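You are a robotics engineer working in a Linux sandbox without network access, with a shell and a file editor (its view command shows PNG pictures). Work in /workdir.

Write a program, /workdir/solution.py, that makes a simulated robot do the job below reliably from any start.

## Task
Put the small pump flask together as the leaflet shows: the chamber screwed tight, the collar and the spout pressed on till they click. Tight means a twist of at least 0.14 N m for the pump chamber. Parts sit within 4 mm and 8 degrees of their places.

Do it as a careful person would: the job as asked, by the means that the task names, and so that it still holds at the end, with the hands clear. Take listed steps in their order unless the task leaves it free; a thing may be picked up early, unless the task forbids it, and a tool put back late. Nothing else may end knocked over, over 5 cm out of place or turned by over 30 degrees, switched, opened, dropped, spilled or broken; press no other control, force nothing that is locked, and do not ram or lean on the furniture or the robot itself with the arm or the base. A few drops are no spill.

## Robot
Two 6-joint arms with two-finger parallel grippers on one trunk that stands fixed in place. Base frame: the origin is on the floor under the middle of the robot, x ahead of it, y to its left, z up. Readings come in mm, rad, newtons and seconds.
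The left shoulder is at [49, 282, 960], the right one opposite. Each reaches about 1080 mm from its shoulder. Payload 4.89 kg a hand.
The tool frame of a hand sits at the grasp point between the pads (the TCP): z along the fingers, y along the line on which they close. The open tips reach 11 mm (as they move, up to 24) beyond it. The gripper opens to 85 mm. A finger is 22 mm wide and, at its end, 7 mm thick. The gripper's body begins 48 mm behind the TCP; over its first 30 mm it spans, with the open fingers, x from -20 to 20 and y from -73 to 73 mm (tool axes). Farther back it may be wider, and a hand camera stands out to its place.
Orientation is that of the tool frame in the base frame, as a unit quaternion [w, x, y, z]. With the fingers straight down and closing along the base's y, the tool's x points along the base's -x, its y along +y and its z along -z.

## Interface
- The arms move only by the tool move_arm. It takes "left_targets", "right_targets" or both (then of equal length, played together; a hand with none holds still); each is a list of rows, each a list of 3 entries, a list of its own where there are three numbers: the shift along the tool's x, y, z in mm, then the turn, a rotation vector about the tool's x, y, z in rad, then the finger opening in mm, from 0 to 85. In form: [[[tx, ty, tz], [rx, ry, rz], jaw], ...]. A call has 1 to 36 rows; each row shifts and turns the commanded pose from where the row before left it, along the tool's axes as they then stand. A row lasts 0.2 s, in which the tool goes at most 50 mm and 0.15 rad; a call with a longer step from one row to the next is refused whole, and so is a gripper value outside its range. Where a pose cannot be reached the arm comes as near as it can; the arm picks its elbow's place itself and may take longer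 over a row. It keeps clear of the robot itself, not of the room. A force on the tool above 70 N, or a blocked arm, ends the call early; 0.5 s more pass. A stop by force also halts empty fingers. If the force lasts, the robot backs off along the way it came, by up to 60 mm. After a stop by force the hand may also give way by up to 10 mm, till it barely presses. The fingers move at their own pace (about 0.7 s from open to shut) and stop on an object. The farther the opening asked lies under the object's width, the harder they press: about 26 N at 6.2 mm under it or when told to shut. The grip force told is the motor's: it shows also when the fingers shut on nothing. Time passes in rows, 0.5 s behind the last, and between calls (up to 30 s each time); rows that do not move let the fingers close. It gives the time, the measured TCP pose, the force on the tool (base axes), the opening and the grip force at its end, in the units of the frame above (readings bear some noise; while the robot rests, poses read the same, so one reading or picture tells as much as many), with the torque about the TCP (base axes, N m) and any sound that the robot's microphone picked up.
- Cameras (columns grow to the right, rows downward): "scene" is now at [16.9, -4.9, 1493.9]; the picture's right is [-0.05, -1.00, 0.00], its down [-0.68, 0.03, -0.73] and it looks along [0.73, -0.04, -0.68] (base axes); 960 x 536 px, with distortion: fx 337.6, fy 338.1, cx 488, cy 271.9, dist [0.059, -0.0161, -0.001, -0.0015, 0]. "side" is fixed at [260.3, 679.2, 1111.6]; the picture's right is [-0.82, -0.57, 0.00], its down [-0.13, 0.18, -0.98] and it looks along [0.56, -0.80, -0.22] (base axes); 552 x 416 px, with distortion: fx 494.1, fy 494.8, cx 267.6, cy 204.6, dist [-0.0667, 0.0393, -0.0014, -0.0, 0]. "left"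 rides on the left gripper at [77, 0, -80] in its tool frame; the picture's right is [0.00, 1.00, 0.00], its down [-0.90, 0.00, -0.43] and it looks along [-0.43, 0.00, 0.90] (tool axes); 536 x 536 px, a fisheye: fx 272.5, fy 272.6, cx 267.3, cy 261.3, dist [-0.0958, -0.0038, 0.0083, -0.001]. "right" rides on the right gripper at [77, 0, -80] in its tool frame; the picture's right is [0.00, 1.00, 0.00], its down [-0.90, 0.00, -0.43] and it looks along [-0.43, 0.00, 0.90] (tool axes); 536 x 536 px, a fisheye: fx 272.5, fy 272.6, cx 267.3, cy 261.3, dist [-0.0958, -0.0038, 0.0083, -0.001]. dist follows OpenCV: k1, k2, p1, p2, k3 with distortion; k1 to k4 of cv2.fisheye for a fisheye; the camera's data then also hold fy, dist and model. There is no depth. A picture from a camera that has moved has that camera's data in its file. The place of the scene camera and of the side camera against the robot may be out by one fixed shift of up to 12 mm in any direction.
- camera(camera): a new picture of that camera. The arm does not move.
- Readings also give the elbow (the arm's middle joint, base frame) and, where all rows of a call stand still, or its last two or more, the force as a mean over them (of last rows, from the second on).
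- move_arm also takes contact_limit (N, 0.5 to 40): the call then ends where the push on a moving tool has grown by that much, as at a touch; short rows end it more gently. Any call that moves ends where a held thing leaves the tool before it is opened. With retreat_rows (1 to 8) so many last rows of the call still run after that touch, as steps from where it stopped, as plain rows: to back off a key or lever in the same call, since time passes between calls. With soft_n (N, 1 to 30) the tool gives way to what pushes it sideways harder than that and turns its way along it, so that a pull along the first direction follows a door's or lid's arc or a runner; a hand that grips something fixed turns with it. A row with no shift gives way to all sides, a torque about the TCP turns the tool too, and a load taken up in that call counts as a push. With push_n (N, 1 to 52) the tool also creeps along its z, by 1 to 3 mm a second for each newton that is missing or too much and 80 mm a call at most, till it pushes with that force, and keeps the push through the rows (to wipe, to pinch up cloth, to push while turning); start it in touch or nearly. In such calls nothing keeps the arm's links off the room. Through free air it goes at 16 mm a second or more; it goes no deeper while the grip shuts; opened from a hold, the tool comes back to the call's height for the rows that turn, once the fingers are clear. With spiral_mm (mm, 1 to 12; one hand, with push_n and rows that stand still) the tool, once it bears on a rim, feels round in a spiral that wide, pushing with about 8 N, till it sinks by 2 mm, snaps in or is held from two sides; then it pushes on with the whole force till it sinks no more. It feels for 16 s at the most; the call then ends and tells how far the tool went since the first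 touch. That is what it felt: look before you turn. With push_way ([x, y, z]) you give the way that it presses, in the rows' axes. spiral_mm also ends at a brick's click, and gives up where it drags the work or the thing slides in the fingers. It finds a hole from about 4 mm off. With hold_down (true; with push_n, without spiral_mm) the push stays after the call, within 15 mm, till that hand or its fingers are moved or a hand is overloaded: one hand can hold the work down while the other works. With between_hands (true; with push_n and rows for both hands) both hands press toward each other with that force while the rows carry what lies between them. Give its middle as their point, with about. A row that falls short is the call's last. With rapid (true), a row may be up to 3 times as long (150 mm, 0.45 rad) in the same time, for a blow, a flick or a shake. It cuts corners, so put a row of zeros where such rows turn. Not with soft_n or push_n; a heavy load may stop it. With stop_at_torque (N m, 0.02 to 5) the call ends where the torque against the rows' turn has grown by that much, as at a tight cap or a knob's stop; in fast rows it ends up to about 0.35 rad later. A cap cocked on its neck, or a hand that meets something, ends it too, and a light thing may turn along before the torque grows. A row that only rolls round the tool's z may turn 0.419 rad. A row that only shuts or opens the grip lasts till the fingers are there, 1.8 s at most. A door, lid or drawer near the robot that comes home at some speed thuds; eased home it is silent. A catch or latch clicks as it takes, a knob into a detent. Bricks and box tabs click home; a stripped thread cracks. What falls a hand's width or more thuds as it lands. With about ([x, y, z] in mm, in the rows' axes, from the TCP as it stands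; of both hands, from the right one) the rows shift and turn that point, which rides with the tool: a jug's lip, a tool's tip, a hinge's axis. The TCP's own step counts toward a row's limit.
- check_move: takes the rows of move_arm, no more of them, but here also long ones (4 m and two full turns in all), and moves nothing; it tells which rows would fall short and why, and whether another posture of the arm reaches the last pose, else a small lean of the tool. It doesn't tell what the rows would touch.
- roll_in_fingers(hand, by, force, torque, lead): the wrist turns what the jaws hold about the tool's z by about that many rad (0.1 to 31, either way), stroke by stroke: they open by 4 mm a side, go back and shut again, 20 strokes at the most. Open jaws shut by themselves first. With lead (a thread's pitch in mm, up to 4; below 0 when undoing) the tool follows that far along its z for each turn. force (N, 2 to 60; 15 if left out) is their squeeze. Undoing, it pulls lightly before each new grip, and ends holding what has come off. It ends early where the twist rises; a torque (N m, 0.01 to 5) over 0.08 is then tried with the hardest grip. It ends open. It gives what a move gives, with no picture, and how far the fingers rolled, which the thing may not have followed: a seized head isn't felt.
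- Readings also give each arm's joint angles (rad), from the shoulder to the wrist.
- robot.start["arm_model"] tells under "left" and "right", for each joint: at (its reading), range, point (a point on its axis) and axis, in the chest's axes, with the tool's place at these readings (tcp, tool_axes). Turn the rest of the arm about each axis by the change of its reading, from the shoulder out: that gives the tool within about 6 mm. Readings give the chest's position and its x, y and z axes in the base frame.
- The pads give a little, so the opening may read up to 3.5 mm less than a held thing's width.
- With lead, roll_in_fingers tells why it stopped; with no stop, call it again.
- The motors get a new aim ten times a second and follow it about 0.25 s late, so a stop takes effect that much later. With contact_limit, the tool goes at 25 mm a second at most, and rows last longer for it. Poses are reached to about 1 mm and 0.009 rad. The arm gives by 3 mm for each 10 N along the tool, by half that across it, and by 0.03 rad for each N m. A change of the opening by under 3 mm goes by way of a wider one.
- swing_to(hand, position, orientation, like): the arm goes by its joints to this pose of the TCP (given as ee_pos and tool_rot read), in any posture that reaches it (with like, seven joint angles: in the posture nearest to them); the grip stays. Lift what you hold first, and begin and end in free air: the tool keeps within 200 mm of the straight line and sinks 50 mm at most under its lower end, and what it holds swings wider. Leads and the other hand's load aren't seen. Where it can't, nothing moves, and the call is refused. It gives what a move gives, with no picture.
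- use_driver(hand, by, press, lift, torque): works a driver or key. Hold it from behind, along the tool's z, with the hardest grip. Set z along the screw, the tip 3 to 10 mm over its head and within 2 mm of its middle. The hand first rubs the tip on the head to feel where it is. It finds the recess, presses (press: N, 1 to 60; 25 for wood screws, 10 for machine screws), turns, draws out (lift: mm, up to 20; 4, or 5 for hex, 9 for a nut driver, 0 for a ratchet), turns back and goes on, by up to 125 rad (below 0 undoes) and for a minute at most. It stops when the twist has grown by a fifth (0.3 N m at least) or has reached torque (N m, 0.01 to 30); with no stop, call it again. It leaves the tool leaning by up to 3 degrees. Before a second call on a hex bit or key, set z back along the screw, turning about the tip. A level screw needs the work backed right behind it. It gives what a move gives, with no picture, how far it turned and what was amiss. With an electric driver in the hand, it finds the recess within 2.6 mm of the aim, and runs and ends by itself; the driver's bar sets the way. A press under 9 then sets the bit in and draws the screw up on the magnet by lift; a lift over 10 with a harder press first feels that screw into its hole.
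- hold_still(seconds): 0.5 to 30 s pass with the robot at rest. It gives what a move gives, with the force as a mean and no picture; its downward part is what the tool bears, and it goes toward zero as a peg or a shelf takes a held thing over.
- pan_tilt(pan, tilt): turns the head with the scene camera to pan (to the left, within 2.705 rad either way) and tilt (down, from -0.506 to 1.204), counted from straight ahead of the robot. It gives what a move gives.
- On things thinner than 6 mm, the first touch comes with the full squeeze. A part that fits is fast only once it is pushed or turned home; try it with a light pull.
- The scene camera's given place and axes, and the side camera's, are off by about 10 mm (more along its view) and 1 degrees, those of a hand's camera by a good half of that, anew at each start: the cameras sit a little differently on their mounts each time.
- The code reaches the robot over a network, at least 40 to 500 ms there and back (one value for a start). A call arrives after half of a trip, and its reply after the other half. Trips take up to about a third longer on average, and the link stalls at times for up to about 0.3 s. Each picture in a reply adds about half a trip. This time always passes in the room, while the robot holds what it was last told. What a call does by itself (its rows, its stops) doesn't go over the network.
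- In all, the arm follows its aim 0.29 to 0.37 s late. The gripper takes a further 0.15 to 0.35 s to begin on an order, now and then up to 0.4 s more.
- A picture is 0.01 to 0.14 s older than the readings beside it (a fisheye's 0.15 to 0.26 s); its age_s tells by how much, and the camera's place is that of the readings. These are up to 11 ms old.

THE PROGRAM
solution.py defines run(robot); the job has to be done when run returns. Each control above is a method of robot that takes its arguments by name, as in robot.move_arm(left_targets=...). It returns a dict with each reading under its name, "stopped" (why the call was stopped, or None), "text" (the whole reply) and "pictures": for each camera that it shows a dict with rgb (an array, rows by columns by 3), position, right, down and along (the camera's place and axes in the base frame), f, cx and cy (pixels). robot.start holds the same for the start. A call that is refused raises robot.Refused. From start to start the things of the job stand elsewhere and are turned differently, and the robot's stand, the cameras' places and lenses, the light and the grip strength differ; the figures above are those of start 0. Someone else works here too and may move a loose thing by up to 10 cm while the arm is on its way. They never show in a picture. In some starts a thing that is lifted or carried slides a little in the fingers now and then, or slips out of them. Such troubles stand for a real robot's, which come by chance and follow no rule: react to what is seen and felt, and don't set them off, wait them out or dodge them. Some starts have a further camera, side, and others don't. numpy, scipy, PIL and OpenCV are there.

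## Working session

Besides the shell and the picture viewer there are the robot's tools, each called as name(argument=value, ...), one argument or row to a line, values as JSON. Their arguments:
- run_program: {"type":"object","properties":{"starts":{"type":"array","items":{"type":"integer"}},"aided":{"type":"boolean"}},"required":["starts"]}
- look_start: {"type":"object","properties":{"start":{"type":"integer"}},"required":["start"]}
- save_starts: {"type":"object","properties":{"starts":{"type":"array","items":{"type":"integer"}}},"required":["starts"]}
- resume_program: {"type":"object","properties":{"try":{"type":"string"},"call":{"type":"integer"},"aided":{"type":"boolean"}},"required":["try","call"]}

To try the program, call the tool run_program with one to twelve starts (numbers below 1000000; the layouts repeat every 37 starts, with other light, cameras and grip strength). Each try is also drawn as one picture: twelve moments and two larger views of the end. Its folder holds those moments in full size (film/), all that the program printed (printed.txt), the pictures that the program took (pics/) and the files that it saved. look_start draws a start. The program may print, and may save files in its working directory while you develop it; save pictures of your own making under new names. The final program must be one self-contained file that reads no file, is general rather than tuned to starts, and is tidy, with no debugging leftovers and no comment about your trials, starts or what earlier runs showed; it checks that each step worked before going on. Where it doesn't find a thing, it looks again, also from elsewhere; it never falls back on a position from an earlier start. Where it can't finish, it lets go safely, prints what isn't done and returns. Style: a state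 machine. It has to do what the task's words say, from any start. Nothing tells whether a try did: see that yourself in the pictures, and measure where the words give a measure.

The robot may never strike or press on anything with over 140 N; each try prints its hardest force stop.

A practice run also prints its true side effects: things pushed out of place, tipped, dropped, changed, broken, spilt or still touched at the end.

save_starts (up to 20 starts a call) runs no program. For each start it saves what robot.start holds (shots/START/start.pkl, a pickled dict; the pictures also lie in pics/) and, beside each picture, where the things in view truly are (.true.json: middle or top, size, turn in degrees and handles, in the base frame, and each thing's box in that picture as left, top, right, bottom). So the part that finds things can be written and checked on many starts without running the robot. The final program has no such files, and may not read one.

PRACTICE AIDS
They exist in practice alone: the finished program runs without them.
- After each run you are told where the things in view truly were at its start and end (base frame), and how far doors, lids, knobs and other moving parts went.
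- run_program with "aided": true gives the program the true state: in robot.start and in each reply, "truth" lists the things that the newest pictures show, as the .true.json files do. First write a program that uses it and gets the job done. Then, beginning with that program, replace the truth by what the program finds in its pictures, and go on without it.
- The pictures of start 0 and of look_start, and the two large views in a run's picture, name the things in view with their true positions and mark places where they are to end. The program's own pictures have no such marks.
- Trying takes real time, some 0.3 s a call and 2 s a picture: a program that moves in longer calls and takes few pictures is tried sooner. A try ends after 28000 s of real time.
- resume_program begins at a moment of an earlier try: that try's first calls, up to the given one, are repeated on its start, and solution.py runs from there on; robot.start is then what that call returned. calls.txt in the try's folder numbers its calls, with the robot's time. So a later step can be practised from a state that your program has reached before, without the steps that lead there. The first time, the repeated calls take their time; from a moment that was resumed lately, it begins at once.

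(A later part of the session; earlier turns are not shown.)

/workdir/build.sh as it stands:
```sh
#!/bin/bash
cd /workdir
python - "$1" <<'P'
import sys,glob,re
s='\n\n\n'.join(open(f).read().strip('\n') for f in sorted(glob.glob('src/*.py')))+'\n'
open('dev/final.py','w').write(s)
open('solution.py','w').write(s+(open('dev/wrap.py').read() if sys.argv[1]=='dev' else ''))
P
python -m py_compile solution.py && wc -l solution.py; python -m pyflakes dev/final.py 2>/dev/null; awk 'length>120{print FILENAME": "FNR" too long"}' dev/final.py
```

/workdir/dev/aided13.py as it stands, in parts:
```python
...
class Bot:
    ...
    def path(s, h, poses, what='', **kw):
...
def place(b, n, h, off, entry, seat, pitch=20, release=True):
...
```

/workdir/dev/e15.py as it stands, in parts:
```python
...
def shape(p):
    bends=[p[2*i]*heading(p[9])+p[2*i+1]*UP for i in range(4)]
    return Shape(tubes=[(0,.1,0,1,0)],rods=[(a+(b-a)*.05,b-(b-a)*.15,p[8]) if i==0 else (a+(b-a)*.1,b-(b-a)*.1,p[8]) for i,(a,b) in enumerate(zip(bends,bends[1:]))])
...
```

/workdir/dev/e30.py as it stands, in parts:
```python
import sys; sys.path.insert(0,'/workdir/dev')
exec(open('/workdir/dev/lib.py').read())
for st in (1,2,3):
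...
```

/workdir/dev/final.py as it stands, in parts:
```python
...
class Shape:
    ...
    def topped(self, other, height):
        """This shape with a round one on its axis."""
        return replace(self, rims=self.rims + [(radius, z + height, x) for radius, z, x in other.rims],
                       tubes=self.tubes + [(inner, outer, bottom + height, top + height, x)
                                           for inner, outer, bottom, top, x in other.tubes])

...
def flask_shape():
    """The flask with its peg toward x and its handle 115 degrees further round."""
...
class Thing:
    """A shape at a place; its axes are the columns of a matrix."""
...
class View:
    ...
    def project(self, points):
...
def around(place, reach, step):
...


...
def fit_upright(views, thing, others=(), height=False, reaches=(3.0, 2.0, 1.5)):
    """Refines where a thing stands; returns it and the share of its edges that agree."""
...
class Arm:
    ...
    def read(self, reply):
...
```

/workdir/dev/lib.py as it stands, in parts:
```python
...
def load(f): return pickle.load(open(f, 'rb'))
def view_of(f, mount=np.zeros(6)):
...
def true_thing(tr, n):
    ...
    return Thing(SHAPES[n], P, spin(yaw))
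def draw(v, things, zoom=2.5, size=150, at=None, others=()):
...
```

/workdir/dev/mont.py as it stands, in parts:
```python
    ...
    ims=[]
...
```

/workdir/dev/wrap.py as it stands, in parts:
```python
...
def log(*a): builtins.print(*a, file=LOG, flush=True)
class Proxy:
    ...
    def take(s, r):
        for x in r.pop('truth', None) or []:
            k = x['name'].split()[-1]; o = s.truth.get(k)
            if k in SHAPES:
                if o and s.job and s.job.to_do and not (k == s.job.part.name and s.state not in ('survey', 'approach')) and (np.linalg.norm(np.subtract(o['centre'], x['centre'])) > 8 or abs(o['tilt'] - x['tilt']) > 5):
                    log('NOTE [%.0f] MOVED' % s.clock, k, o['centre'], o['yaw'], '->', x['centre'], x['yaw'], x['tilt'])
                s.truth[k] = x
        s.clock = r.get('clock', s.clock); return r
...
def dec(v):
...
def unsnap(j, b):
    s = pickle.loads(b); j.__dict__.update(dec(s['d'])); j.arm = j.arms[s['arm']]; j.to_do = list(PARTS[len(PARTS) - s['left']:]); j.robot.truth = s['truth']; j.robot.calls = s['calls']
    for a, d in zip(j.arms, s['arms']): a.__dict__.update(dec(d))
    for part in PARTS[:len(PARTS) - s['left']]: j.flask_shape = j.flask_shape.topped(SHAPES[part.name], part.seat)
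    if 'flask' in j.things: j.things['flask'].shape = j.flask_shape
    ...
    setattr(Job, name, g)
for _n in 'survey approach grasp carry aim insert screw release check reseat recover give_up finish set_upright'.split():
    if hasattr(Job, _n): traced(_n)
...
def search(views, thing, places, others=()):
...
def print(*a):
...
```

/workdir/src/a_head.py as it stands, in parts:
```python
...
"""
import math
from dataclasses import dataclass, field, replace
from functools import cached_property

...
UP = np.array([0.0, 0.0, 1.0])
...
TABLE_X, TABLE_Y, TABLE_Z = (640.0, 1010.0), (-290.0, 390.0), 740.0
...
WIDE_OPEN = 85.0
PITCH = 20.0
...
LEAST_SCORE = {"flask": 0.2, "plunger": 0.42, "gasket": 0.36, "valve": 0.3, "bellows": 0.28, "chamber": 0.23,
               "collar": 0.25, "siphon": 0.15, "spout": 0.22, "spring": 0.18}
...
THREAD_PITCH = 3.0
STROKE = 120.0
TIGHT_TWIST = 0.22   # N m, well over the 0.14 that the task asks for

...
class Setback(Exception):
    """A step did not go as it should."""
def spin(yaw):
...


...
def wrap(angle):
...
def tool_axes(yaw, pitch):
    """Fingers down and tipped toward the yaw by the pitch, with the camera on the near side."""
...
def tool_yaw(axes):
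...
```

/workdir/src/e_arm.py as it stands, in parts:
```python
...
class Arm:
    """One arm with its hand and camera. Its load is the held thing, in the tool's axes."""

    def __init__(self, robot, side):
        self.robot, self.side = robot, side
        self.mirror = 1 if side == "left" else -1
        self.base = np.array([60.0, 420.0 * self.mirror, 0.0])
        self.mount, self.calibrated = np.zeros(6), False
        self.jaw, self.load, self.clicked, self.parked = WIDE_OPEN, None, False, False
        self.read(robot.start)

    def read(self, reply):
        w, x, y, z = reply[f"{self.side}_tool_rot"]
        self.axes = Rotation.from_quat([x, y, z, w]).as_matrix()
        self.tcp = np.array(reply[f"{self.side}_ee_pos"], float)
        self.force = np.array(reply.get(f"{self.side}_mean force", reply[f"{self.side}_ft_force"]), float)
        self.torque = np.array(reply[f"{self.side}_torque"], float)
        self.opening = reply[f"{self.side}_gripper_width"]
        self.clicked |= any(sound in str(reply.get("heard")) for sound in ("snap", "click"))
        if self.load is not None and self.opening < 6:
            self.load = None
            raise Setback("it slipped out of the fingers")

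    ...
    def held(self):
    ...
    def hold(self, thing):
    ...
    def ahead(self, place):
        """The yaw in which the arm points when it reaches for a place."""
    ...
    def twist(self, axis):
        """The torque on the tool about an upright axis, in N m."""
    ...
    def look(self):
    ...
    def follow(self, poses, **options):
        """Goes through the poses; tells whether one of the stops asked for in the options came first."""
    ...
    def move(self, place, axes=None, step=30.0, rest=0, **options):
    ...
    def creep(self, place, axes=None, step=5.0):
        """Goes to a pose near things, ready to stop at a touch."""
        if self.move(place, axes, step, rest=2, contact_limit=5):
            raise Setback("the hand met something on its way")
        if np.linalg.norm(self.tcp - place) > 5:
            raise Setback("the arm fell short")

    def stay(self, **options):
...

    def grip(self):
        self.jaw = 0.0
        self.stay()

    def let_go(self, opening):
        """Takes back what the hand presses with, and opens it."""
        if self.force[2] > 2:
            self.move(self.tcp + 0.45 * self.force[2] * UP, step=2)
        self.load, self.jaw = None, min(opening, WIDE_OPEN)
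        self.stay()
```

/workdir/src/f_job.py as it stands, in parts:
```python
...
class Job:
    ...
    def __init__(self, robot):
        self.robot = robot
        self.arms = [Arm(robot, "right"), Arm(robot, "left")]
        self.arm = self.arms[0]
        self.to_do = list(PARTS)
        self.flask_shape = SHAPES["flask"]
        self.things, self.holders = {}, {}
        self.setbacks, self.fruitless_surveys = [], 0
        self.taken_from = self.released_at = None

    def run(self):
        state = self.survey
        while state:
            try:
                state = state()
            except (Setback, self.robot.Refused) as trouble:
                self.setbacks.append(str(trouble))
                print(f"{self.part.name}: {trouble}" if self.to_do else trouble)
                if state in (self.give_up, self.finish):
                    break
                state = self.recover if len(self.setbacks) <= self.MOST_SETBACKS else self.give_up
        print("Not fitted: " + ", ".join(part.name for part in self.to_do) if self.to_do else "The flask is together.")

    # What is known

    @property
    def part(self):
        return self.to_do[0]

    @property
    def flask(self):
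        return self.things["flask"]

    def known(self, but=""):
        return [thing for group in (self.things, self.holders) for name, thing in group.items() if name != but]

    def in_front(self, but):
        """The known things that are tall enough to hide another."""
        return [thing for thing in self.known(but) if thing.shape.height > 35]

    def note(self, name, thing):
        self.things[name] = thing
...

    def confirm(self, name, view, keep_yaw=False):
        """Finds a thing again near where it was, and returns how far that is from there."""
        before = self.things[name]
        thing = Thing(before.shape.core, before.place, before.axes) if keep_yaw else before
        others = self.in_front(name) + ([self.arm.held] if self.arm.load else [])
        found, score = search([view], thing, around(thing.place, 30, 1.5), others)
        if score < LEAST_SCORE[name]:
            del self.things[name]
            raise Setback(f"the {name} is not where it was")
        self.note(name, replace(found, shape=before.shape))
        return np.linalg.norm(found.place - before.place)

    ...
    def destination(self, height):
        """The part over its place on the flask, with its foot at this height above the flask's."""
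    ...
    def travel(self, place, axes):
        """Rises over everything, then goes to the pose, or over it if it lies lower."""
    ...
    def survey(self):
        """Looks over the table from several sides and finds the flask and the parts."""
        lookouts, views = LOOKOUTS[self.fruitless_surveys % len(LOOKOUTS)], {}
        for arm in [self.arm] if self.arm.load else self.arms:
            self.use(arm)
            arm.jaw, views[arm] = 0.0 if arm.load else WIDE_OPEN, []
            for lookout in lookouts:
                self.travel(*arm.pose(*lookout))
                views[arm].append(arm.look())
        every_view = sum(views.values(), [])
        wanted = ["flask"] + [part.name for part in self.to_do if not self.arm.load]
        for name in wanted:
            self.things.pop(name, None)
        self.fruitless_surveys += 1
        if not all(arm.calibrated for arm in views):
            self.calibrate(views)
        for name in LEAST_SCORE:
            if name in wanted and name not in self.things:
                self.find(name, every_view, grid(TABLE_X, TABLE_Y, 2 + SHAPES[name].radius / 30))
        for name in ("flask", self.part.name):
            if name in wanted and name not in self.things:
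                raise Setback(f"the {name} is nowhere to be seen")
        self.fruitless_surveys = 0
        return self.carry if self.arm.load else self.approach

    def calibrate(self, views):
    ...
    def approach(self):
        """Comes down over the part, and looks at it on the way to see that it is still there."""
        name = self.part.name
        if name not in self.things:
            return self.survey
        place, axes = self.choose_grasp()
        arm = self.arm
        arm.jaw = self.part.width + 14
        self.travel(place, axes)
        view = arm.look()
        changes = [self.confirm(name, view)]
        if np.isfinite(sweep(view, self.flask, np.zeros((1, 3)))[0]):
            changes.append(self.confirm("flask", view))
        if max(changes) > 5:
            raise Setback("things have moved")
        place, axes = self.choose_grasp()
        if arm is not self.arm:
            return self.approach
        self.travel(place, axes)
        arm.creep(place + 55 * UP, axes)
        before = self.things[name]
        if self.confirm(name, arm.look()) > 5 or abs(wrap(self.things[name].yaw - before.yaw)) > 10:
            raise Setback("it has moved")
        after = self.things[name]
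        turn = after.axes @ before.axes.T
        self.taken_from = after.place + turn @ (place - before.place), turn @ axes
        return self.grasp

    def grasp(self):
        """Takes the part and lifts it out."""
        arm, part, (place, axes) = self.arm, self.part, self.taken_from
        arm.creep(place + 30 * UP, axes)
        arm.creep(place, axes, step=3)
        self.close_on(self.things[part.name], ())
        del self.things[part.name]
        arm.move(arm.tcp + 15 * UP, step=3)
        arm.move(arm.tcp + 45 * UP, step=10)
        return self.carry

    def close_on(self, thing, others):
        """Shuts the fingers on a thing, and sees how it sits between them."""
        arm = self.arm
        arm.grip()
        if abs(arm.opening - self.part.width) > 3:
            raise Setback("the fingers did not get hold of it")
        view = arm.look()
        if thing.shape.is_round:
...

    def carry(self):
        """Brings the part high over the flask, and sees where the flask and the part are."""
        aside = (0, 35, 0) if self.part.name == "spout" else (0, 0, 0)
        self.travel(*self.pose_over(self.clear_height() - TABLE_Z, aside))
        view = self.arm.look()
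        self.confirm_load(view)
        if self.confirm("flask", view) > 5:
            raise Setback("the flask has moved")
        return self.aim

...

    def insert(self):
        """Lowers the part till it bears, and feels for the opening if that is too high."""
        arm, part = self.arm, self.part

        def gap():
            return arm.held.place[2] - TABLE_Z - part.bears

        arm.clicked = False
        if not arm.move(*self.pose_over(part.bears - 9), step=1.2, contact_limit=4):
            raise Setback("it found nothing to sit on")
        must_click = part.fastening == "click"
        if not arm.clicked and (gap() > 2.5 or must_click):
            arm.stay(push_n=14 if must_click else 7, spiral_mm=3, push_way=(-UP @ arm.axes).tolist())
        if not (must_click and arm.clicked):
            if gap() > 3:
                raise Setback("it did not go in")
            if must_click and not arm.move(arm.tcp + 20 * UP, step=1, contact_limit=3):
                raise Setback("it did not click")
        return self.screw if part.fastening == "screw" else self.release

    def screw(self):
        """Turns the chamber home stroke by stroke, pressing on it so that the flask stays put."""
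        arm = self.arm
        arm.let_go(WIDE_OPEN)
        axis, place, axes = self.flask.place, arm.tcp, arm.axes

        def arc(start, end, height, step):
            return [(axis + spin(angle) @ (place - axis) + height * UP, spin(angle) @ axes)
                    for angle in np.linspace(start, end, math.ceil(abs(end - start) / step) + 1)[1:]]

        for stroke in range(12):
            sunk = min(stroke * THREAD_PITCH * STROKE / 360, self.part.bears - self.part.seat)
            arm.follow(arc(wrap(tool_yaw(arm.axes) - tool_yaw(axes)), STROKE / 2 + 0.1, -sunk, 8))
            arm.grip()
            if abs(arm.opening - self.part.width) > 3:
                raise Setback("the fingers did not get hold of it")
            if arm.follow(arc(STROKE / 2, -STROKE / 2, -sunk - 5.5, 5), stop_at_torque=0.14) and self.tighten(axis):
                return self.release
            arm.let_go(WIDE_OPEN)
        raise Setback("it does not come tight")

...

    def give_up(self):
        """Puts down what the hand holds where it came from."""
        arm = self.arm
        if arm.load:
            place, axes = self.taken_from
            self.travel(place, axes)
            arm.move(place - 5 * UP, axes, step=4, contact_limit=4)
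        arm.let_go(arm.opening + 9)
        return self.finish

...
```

```bash
cd /workdir && cat > dev/show.py <<'E'
import sys; sys.path.insert(0,'/workdir/dev')
exec(open('/workdir/dev/lib.py').read())
# show.py out size files...   (crop round the truth of the part in the name)
ims=[]
size=int(sys.argv[2])
for f in sys.argv[3:]:
    p=load(f); v=view_of(f,p['mount']); n=os.path.basename(f).split('_')[1]
    if size>=500:
        im=(255*(v.lens['rgb'][:,:,::-1]/255.)**0.7).astype(np.uint8).copy(); cv2.putText(im, f[-28:-4], (3, 12), 0, 0.4, (0, 255, 255))
    else:
        t=true_thing(v.truth,n); im=draw(v,[],zoom=400/size,size=size,at=v.project(np.array(v.truth[n]['centre'],float)))
    ims.append(im)
k=3 if size<500 else 2
while len(ims)%k: ims.append(ims[0]*0)
cv2.imwrite('/workdir/v/'+sys.argv[1]+'.png',np.vstack([np.hstack(ims[i:i+k]) for i in range(0,len(ims),k)]))
E
OMP_NUM_THREADS=1 python dev/show.py a 160 runs/016_start7/06[89]*.pkl runs/016_start7/07[01]*.pkl && python - <<'E'
import pickle
for f in ('070_spout_aim','071_spout_check'):
    p=pickle.load(open(f'/workdir/runs/016_start7/{f}.pkl','rb')); print(p['truth']['spout']); print(p['truth']['flask'])
E
```

```text
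{'name': 'flask spout', 'centre': [842.0, 29.0, 909.0], 'size': [21.0, 62.0, 22.0], 'yaw': -105.0, 'tilt': 0, 'foot_top_z': [898.0, 920.0]}
{'name': 'small pump flask', 'centre': [899.0, -5.0, 817.0], 'size': [149.0, 112.0, 154.0], 'yaw': -105.0, 'tilt': 0, 'foot_top_z': [740.0, 894.0]}
{'name': 'flask spout', 'centre': [841.0, 30.0, 890.0], 'size': [21.0, 62.0, 22.0], 'yaw': -107.0, 'tilt': 8, 'foot_top_z': [875.0, 906.0]}
{'name': 'small pump flask', 'centre': [898.0, -5.0, 817.0], 'size': [149.0, 112.0, 154.0], 'yaw': -105.0, 'tilt': 0, 'foot_top_z': [740.0, 894.0]}
```

View /workdir/v/a.png

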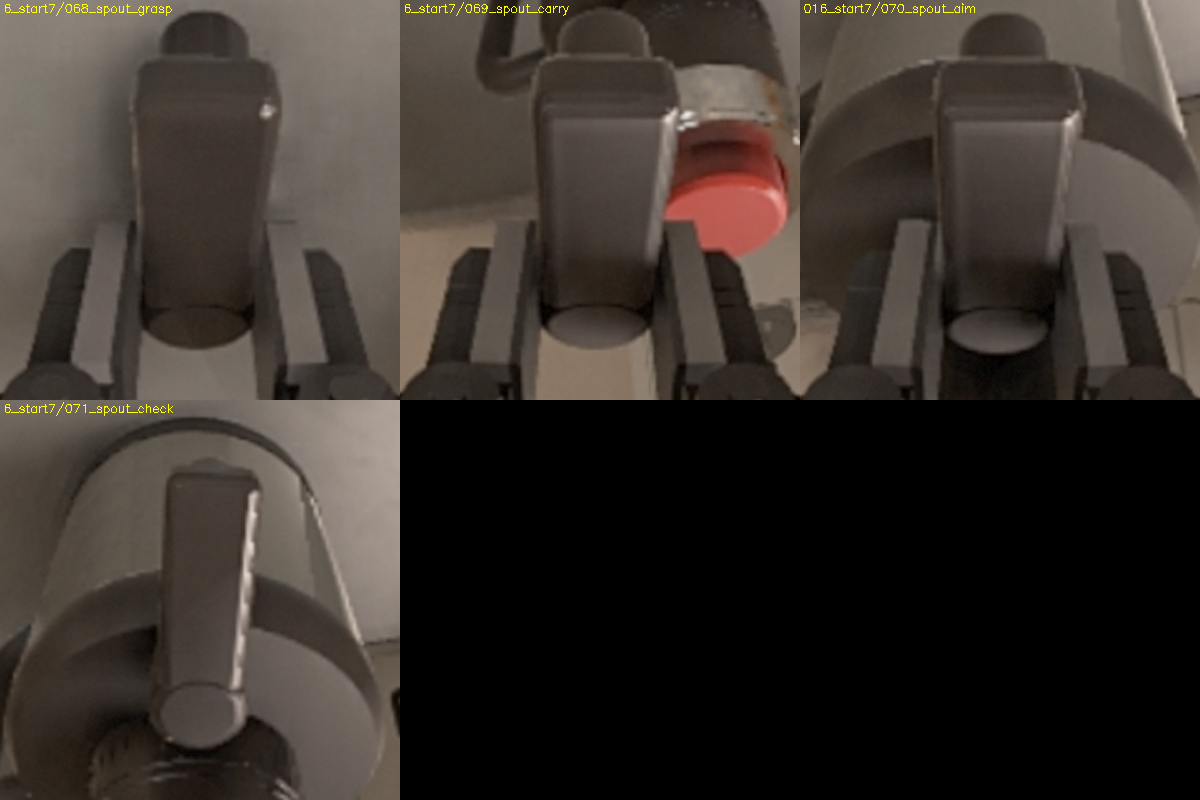

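```bash
cd /workdir && for s in 1 2 3 4 5 6 7 8; do tail -22 runs/013_start$s/log.txt | grep "TRUE spout\|grip" | tail -3 | cut -c1-170; done
```

```text
   TRUE spout [820.0, 37.0, 891.0] yaw -109.0 tilt 0 [880.0, 902.0] {}
[527.9] left grip 29 -> [828.7, 34.9, 914.2] F [0.16, -0.28, 0.19] T [0.0, -0.01, -0.01] w 28.8 g 0.0  
   TRUE spout [820.0, 37.0, 891.0] yaw -109.0 tilt 0 [880.0, 902.0] {}
   TRUE spout [759.0, 38.0, 891.0] yaw -114.0 tilt 0 [880.0, 902.0] {}
[521.4] left grip 29 -> [768.9, 33.7, 912.8] F [0.26, -0.15, 0.43] T [0.0, 0.0, -0.01] w 28.7 g 0.1  
   TRUE spout [759.0, 38.0, 891.0] yaw -114.0 tilt 0 [880.0, 902.0] {}
   TRUE spout [762.0, 47.0, 891.0] yaw -122.0 tilt 0 [880.0, 902.0] {}
[582.9] left grip 29 -> [769.2, 42.6, 911.6] F [-0.16, -0.2, -0.05] T [-0.01, -0.05, -0.01] w 28.7 g 0.0  
   TRUE spout [763.0, 47.0, 891.0] yaw -122.0 tilt 0 [880.0, 902.0] {}
   TRUE spout [807.0, 23.0, 891.0] yaw -98.0 tilt 1 [879.0, 902.0] {}
[513.0] left grip 29 -> [816.2, 20.8, 912.2] F [0.04, 0.08, -0.04] T [0.0, 0.01, 0.0] w 28.9 g 0.1  
   TRUE spout [808.0, 23.0, 891.0] yaw -98.0 tilt 0 [880.0, 902.0] {}
   TRUE spout [752.0, 21.0, 891.0] yaw -107.0 tilt 0 [880.0, 902.0] {}
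[558.2] left grip 29 -> [761.7, 17.8, 911.3] F [0.0, 0.13, 0.06] T [0.02, 0.02, -0.02] w 28.6 g 0.1  
   TRUE spout [752.0, 21.0, 891.0] yaw -107.0 tilt 0 [880.0, 902.0] {}
   TRUE spout [808.0, 46.0, 891.0] yaw -112.0 tilt 0 [880.0, 902.0] {}
[600.2] left grip 29 -> [816.8, 43.0, 910.7] F [-0.22, -0.11, 0.46] T [0.0, 0.01, -0.01] w 28.8 g 0.1  {'stops so far': '1, the hardest at 70 N'}
   TRUE spout [808.0, 46.0, 891.0] yaw -112.0 tilt 0 [880.0, 902.0] {}
   TRUE spout [870.0, 70.0, 891.0] yaw -146.0 tilt 1 [879.0, 902.0] {}
[618.7] left grip 29 -> [875.4, 60.5, 912.2] F [0.19, 0.05, 0.13] T [-0.01, -0.02, -0.04] w 29.1 g 0.0  
   TRUE spout [870.0, 69.0, 891.0] yaw -146.0 tilt 0 [880.0, 902.0] {}
   TRUE spout [795.0, -46.0, 891.0] yaw -90.0 tilt 0 [880.0, 902.0] {}
[515.7] left grip 29 -> [803.8, -45.2, 911.7] F [-0.19, -0.2, 0.03] T [-0.02, -0.02, -0.01] w 28.6 g 0.1  
   TRUE spout [795.0, -46.0, 891.0] yaw -90.0 tilt 0 [880.0, 902.0] {}
```

```bash
cd /workdir; ls -l --time-style=full-iso runs/016_start7/ runs/016_start9/ | grep -v "_.*\.pkl" | cut -c30-; ls -l --time-style=full-iso solution.py runs/016_start7/001*.pkl runs/016_start9/001*.pkl; grep -ho "'heard': '[^']*'" runs/*/log.txt | sort | uniq -c; cat runs/016_start7/calls.txt | tail -2
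```

```text
744 1970-01-01 00:00:00.000000000 +0000 calls.txt
096 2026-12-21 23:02:39.229218762 +0000 film
462 1970-01-01 00:00:00.000000000 +0000 film.png
925 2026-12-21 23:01:54.037217204 +0000 log.txt
096 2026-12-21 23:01:45.983147227 +0000 pics
 23 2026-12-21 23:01:54.037217204 +0000 printed.txt
422 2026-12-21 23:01:47.499531744 +0000 snaps.pickle
843 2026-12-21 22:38:10.688674493 +0000 solution.py



413 1970-01-01 00:00:00.000000000 +0000 calls.txt
096 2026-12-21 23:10:31.373235034 +0000 film
144 1970-01-01 00:00:00.000000000 +0000 film.png
043 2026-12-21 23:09:36.833233154 +0000 log.txt
096 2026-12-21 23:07:56.864895197 +0000 pics
 68 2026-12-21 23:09:36.833233154 +0000 printed.txt
597 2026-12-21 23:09:32.201589986 +0000 snaps.pickle
843 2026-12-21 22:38:08.608473964 +0000 solution.py
-rw-r--r-- 1 agent agent 864138 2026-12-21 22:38:20.401168484 +0000 runs/016_start7/001_gasket_survey.pkl
-rw-r--r-- 1 agent agent 864138 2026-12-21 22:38:20.185707042 +0000 runs/016_start9/001_gasket_survey.pkl
-rw-r--r-- 1 agent agent  58843 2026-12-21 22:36:35.341164863 +0000 solution.py
      1 'heard': 'pop'
     16 'heard': 'snap'
      1 'heard': 'thud'
332 847.3 s move_arm
333 851.4 s move_arm
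```

```bash
cd /workdir && python - <<'E'
s=open('src/e_arm.py').read()
s=s.replace('''    def __init__(self, robot, side):
        self.robot, self.side = robot, side
''','''    def __init__(self, robot, side, sounds):
        self.robot, self.side, self.sounds = robot, side, sounds
''')
s=s.replace("self.jaw, self.load, self.clicked, self.parked = WIDE_OPEN, None, False, False","self.jaw, self.load, self.parked = WIDE_OPEN, None, False")
s=s.replace('''        self.clicked |= any(sound in str(reply.get("heard")) for sound in ("snap", "click"))
''','''        self.sounds.extend(re.findall("snap|click|pop", str(reply.get("heard"))))
''')
s=s.replace("if np.linalg.norm(self.tcp - place) > 5:","if np.linalg.norm(self.tcp - place) > 8:")
s=s.replace("self.move(self.tcp + 0.45 * self.force[2] * UP, step=2)","self.move(self.tcp + 0.3 * self.force[2] * UP, step=2)")
open('src/e_arm.py','w').write(s)

s=open('src/a_head.py').read()
s=s.replace("import math\n","import math\nimport re\n")
s=s.replace("TIGHT_TWIST = 0.22   # N m, well over the 0.14 that the task asks for","AIMED_TWIST, LEAST_TWIST = 0.26, 0.19   # N m; tight is 0.14")
open('src/a_head.py','w').write(s)

s=open('src/f_job.py').read()
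s=s.replace('''        self.arms = [Arm(robot, "right"), Arm(robot, "left")]
''','''        self.sounds, self.tight = [], False
        self.arms = [Arm(robot, side, self.sounds) for side in ("right", "left")]
''')
s=s.replace('''        self.setbacks, self.fruitless_surveys = [], 0
        self.taken_from = self.released_at = None
''','''        self.setbacks = self.fruitless_surveys = 0
        self.taken_from = None
''')
s=s.replace('''                self.setbacks.append(str(trouble))
                print(f"{self.part.name}: {trouble}" if self.to_do else trouble)
                if state in (self.give_up, self.finish):
                    break
                state = self.recover if len(self.setbacks) <= self.MOST_SETBACKS else self.give_up
''','''                print(f"{self.part.name}: {trouble}" if self.to_do else trouble)
                self.setbacks += 1
                if state in (self.give_up, self.finish):
                    break
                state = self.recover if self.setbacks <= self.MOST_SETBACKS else self.give_up
''')
s=s.replace('''    def known(self, but=""):''','''    @property
    def fast(self):
        """Whether the part is fastened, if it has to be: twisted tight, or clicked and not popped off since."""
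        return {"": True, "screw": self.tight, "click": self.sounds[-1:] not in ([], ["pop"])}[self.part.fastening]

    def on_flask(self, thing):
        return np.linalg.norm(thing.place - self.destination(self.part.bears).place) < 25

    def known(self, but=""):''')
s=s.replace('''    def confirm(self, name, view, keep_yaw=False):
        """Finds a thing again near where it was, and returns how far that is from there."""
        before = self.things[name]
        thing = Thing(before.shape.core, before.place, before.axes) if keep_yaw else before
        others = self.in_front(name) + ([self.arm.held] if self.arm.load else [])
''','''    def confirm(self, name, view, keep_yaw=False, others=()):
        """Finds a thing again near where it was, and returns how far that is from there."""
        before = self.things[name]
        thing = Thing(before.shape.core, before.place, before.axes) if keep_yaw else before
        others = [*others, *self.in_front(name)] + ([self.arm.held] if self.arm.load else [])
''')
s=s.replace('''        for name in ("flask", self.part.name):
            if name in wanted and name not in self.things:
                raise Setback(f"the {name} is nowhere to be seen")
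        self.fruitless_surveys = 0
        return self.carry if self.arm.load else self.approach
''','''        if "flask" not in self.things:
            raise Setback("the flask is nowhere to be seen")
        if not self.arm.load and self.part.name not in self.things:
            return self.inspect
        self.fruitless_surveys = 0
        return self.carry if self.arm.load else self.approach
''')
s=s.replace('''        arm.jaw = self.part.width + 14
''','''        arm.jaw = self.part.width + (9 if self.on_flask(self.things[name]) else 14)
''')
s=s.replace('''changes.append(self.confirm("flask", view))''','''changes.append(self.confirm("flask", view, keep_yaw=True))''')
a=s.index('    def grasp(self):'); b=s.index('    def carry(self):')
s=s[:a]+'''    def grasp(self):
        """Takes the part, sees how it sits between the fingers, and lifts it out."""
        arm, (place, axes) = self.arm, self.taken_from
        arm.creep(place + 30 * UP, axes)
        arm.creep(place, axes, step=3)
        arm.grip(self.part.width)
        thing, view = self.things.pop(self.part.name), arm.look()
        others = [self.flask] if self.on_flask(thing) else []
        if thing.shape.is_round:
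            thing = search([view], thing, around(thing.place, 6, 1), others)[0]
        arm.hold(fit_upright([view], thing, others)[0])
        if self.part.fastening and self.on_flask(thing):
            return self.insert
        arm.move(arm.tcp + 15 * UP, step=3)
        arm.move(arm.tcp + 45 * UP, step=10)
        return self.carry

'''+s[b:]
a=s.index('    def insert(self):'); b=s.index('    def give_up(self):')
s=s[:a]+'''    def insert(self):
        """Lowers the part till it bears, and feels for the opening if that is too high or it has to click."""
        arm, part = self.arm, self.part

        def gap():
            return arm.held.place[2] - TABLE_Z - part.bears

        self.sounds.clear()
        if not arm.move(arm.tcp + self.destination(part.seat - 9).place - arm.held.place, step=1.2, contact_limit=4):
            raise Setback("it found nothing to sit on")
        must_click = part.fastening == "click"
        if not self.fast if must_click else gap() > 2.5:
            arm.stay(push_n=14 if must_click else 7, spiral_mm=3, push_way=(-UP @ arm.axes).tolist())
        if gap() > 3 and not (must_click and self.fast):
            raise Setback("it did not go in")
        return self.screw if part.fastening == "screw" else self.release

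    def screw(self):
        """Turns the chamber home stroke by stroke, pressing on it so that the flask stays put."""
        arm, axis = self.arm, self.flask.place
        arm.let_go(WIDE_OPEN)
        turn = spin(arm.ahead(axis) - tool_yaw(arm.axes))
        offset, axes = turn @ (arm.tcp - axis), turn @ arm.axes

        def arc(end, depth, step):
            start = wrap(tool_yaw(arm.axes) - tool_yaw(axes))
            return [(axis + spin(angle) @ offset - depth * UP, spin(angle) @ axes)
                    for angle in np.linspace(start, end, math.ceil(abs(end - start) / step) + 1)]

        for stroke in range(12):
            sunk = min(stroke * THREAD_PITCH * STROKE / 360, self.part.bears - self.part.seat)
            arm.follow(arc(STROKE / 2, sunk, 8))
            arm.grip(self.part.width)
            if arm.follow(arc(-STROKE / 2, sunk + 6, 5), stop_at_torque=0.14) and self.tighten(axis):
                return self.release
            arm.let_go(WIDE_OPEN)
        raise Setback("it does not come tight")

    def tighten(self, axis):
        """Presses straight down and turns on in small steps; tells whether the twist came."""
        arm, twists = self.arm, [0.0, 0.0]
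        for angle in (0, *[-2] * 8):
            give = (arm.force - 14 * UP) * (0.15, 0.15, 0.45)
            arm.move(axis + spin(angle) @ (arm.tcp - axis) + give, spin(angle) @ arm.axes, step=3, rest=2)
            twists.append(arm.twist(axis))
            if np.mean(twists[-2:]) > AIMED_TWIST:
                break
        self.tight = np.mean(twists[-2:]) > LEAST_TWIST
        return self.tight

    def release(self):
        arm = self.arm
        arm.let_go(self.part.width + 9)
        arm.move(arm.tcp + 50 * UP, step=8, rest=2)
        return self.check

    def inspect(self):
        """Goes to look for the part on the flask."""
        goal = self.destination(self.part.seat)
        self.travel(goal.place + (self.part.bite + 70) * UP, tool_axes(self.arm.ahead(goal.place), PITCH))
        return self.check

    def check(self):
        """Sees that the part has stayed in its place, and goes on to the next."""
        part, view = self.part, self.arm.look()
        self.confirm("flask", view, keep_yaw=True, others=[self.destination(part.seat)])
        seated = self.destination(part.seat)
        found, score = search([view], seated, around(seated.place, 10, 1), [self.flask])
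        if score < LEAST_SCORE[part.name]:
            raise Setback("it is not to be seen")
        amiss = np.linalg.norm(found.place - seated.place) > 3.2 or abs(wrap(found.yaw - seated.yaw)) > 7
        if not self.fast or (amiss and not part.fastening):
            self.things[part.name] = found
            raise Setback("it is not home")
        if seated.shape.is_round:
            self.flask_shape = self.flask_shape.topped(seated.shape, part.seat)
            self.note("flask", replace(self.flask, shape=self.flask_shape))
        self.to_do.pop(0)
        self.sounds.clear()
        self.setbacks = self.fruitless_surveys = 0
        return self.approach if self.to_do else self.finish

    def recover(self):
        """Gets the hand out of where it is, and takes up the step again from where it can."""
        arm, name = self.arm, self.part.name
        if arm.load is None:
            arm.let_go(max(arm.opening, self.part.width + 9))
        if arm.move(arm.tcp + 45 * UP, step=3, contact_limit=8) and arm.load:
            return self.release
        if "flask" not in self.things:
            return self.survey
        if arm.load:
            return self.carry
        return self.approach if name in self.things and self.on_flask(self.things[name]) else self.survey

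'''+s[b:]
open('src/f_job.py','w').write(s)
s=open('src/e_arm.py').read()
s=s.replace('''    def grip(self):
        self.jaw = 0.0
        self.stay()
''','''    def grip(self, width):
        self.jaw = 0.0
        self.stay()
        if abs(self.opening - width) > 3:
            raise Setback("the fingers did not get hold of it")
''')
open('src/e_arm.py','w').write(s)
s=open('dev/wrap.py').read()
s=s.replace("check reseat recover","check inspect recover")
s=s.replace("for a, d in zip(j.arms, s['arms']): a.__dict__.update(dec(d))","for a, d in zip(j.arms, s['arms']): a.__dict__.update(dec(d)); a.sounds = j.sounds")
s=s.replace("log('NOTE [%.0f] MOVED' % s.clock, k,","k in ('gasket', 'siphon', 'valve', 'spring', 'bellows', 'plunger', 'collar', 'chamber') and k not in [q.name for q in s.job.to_do] and s.truth['flask']['yaw'] is not None and s.state in ('screw', 'release') or log('NOTE [%.0f] MOVED' % s.clock, k,")
open('dev/wrap.py','w').write(s)
E
./build.sh dev
```

```text
1215 solution.py
```

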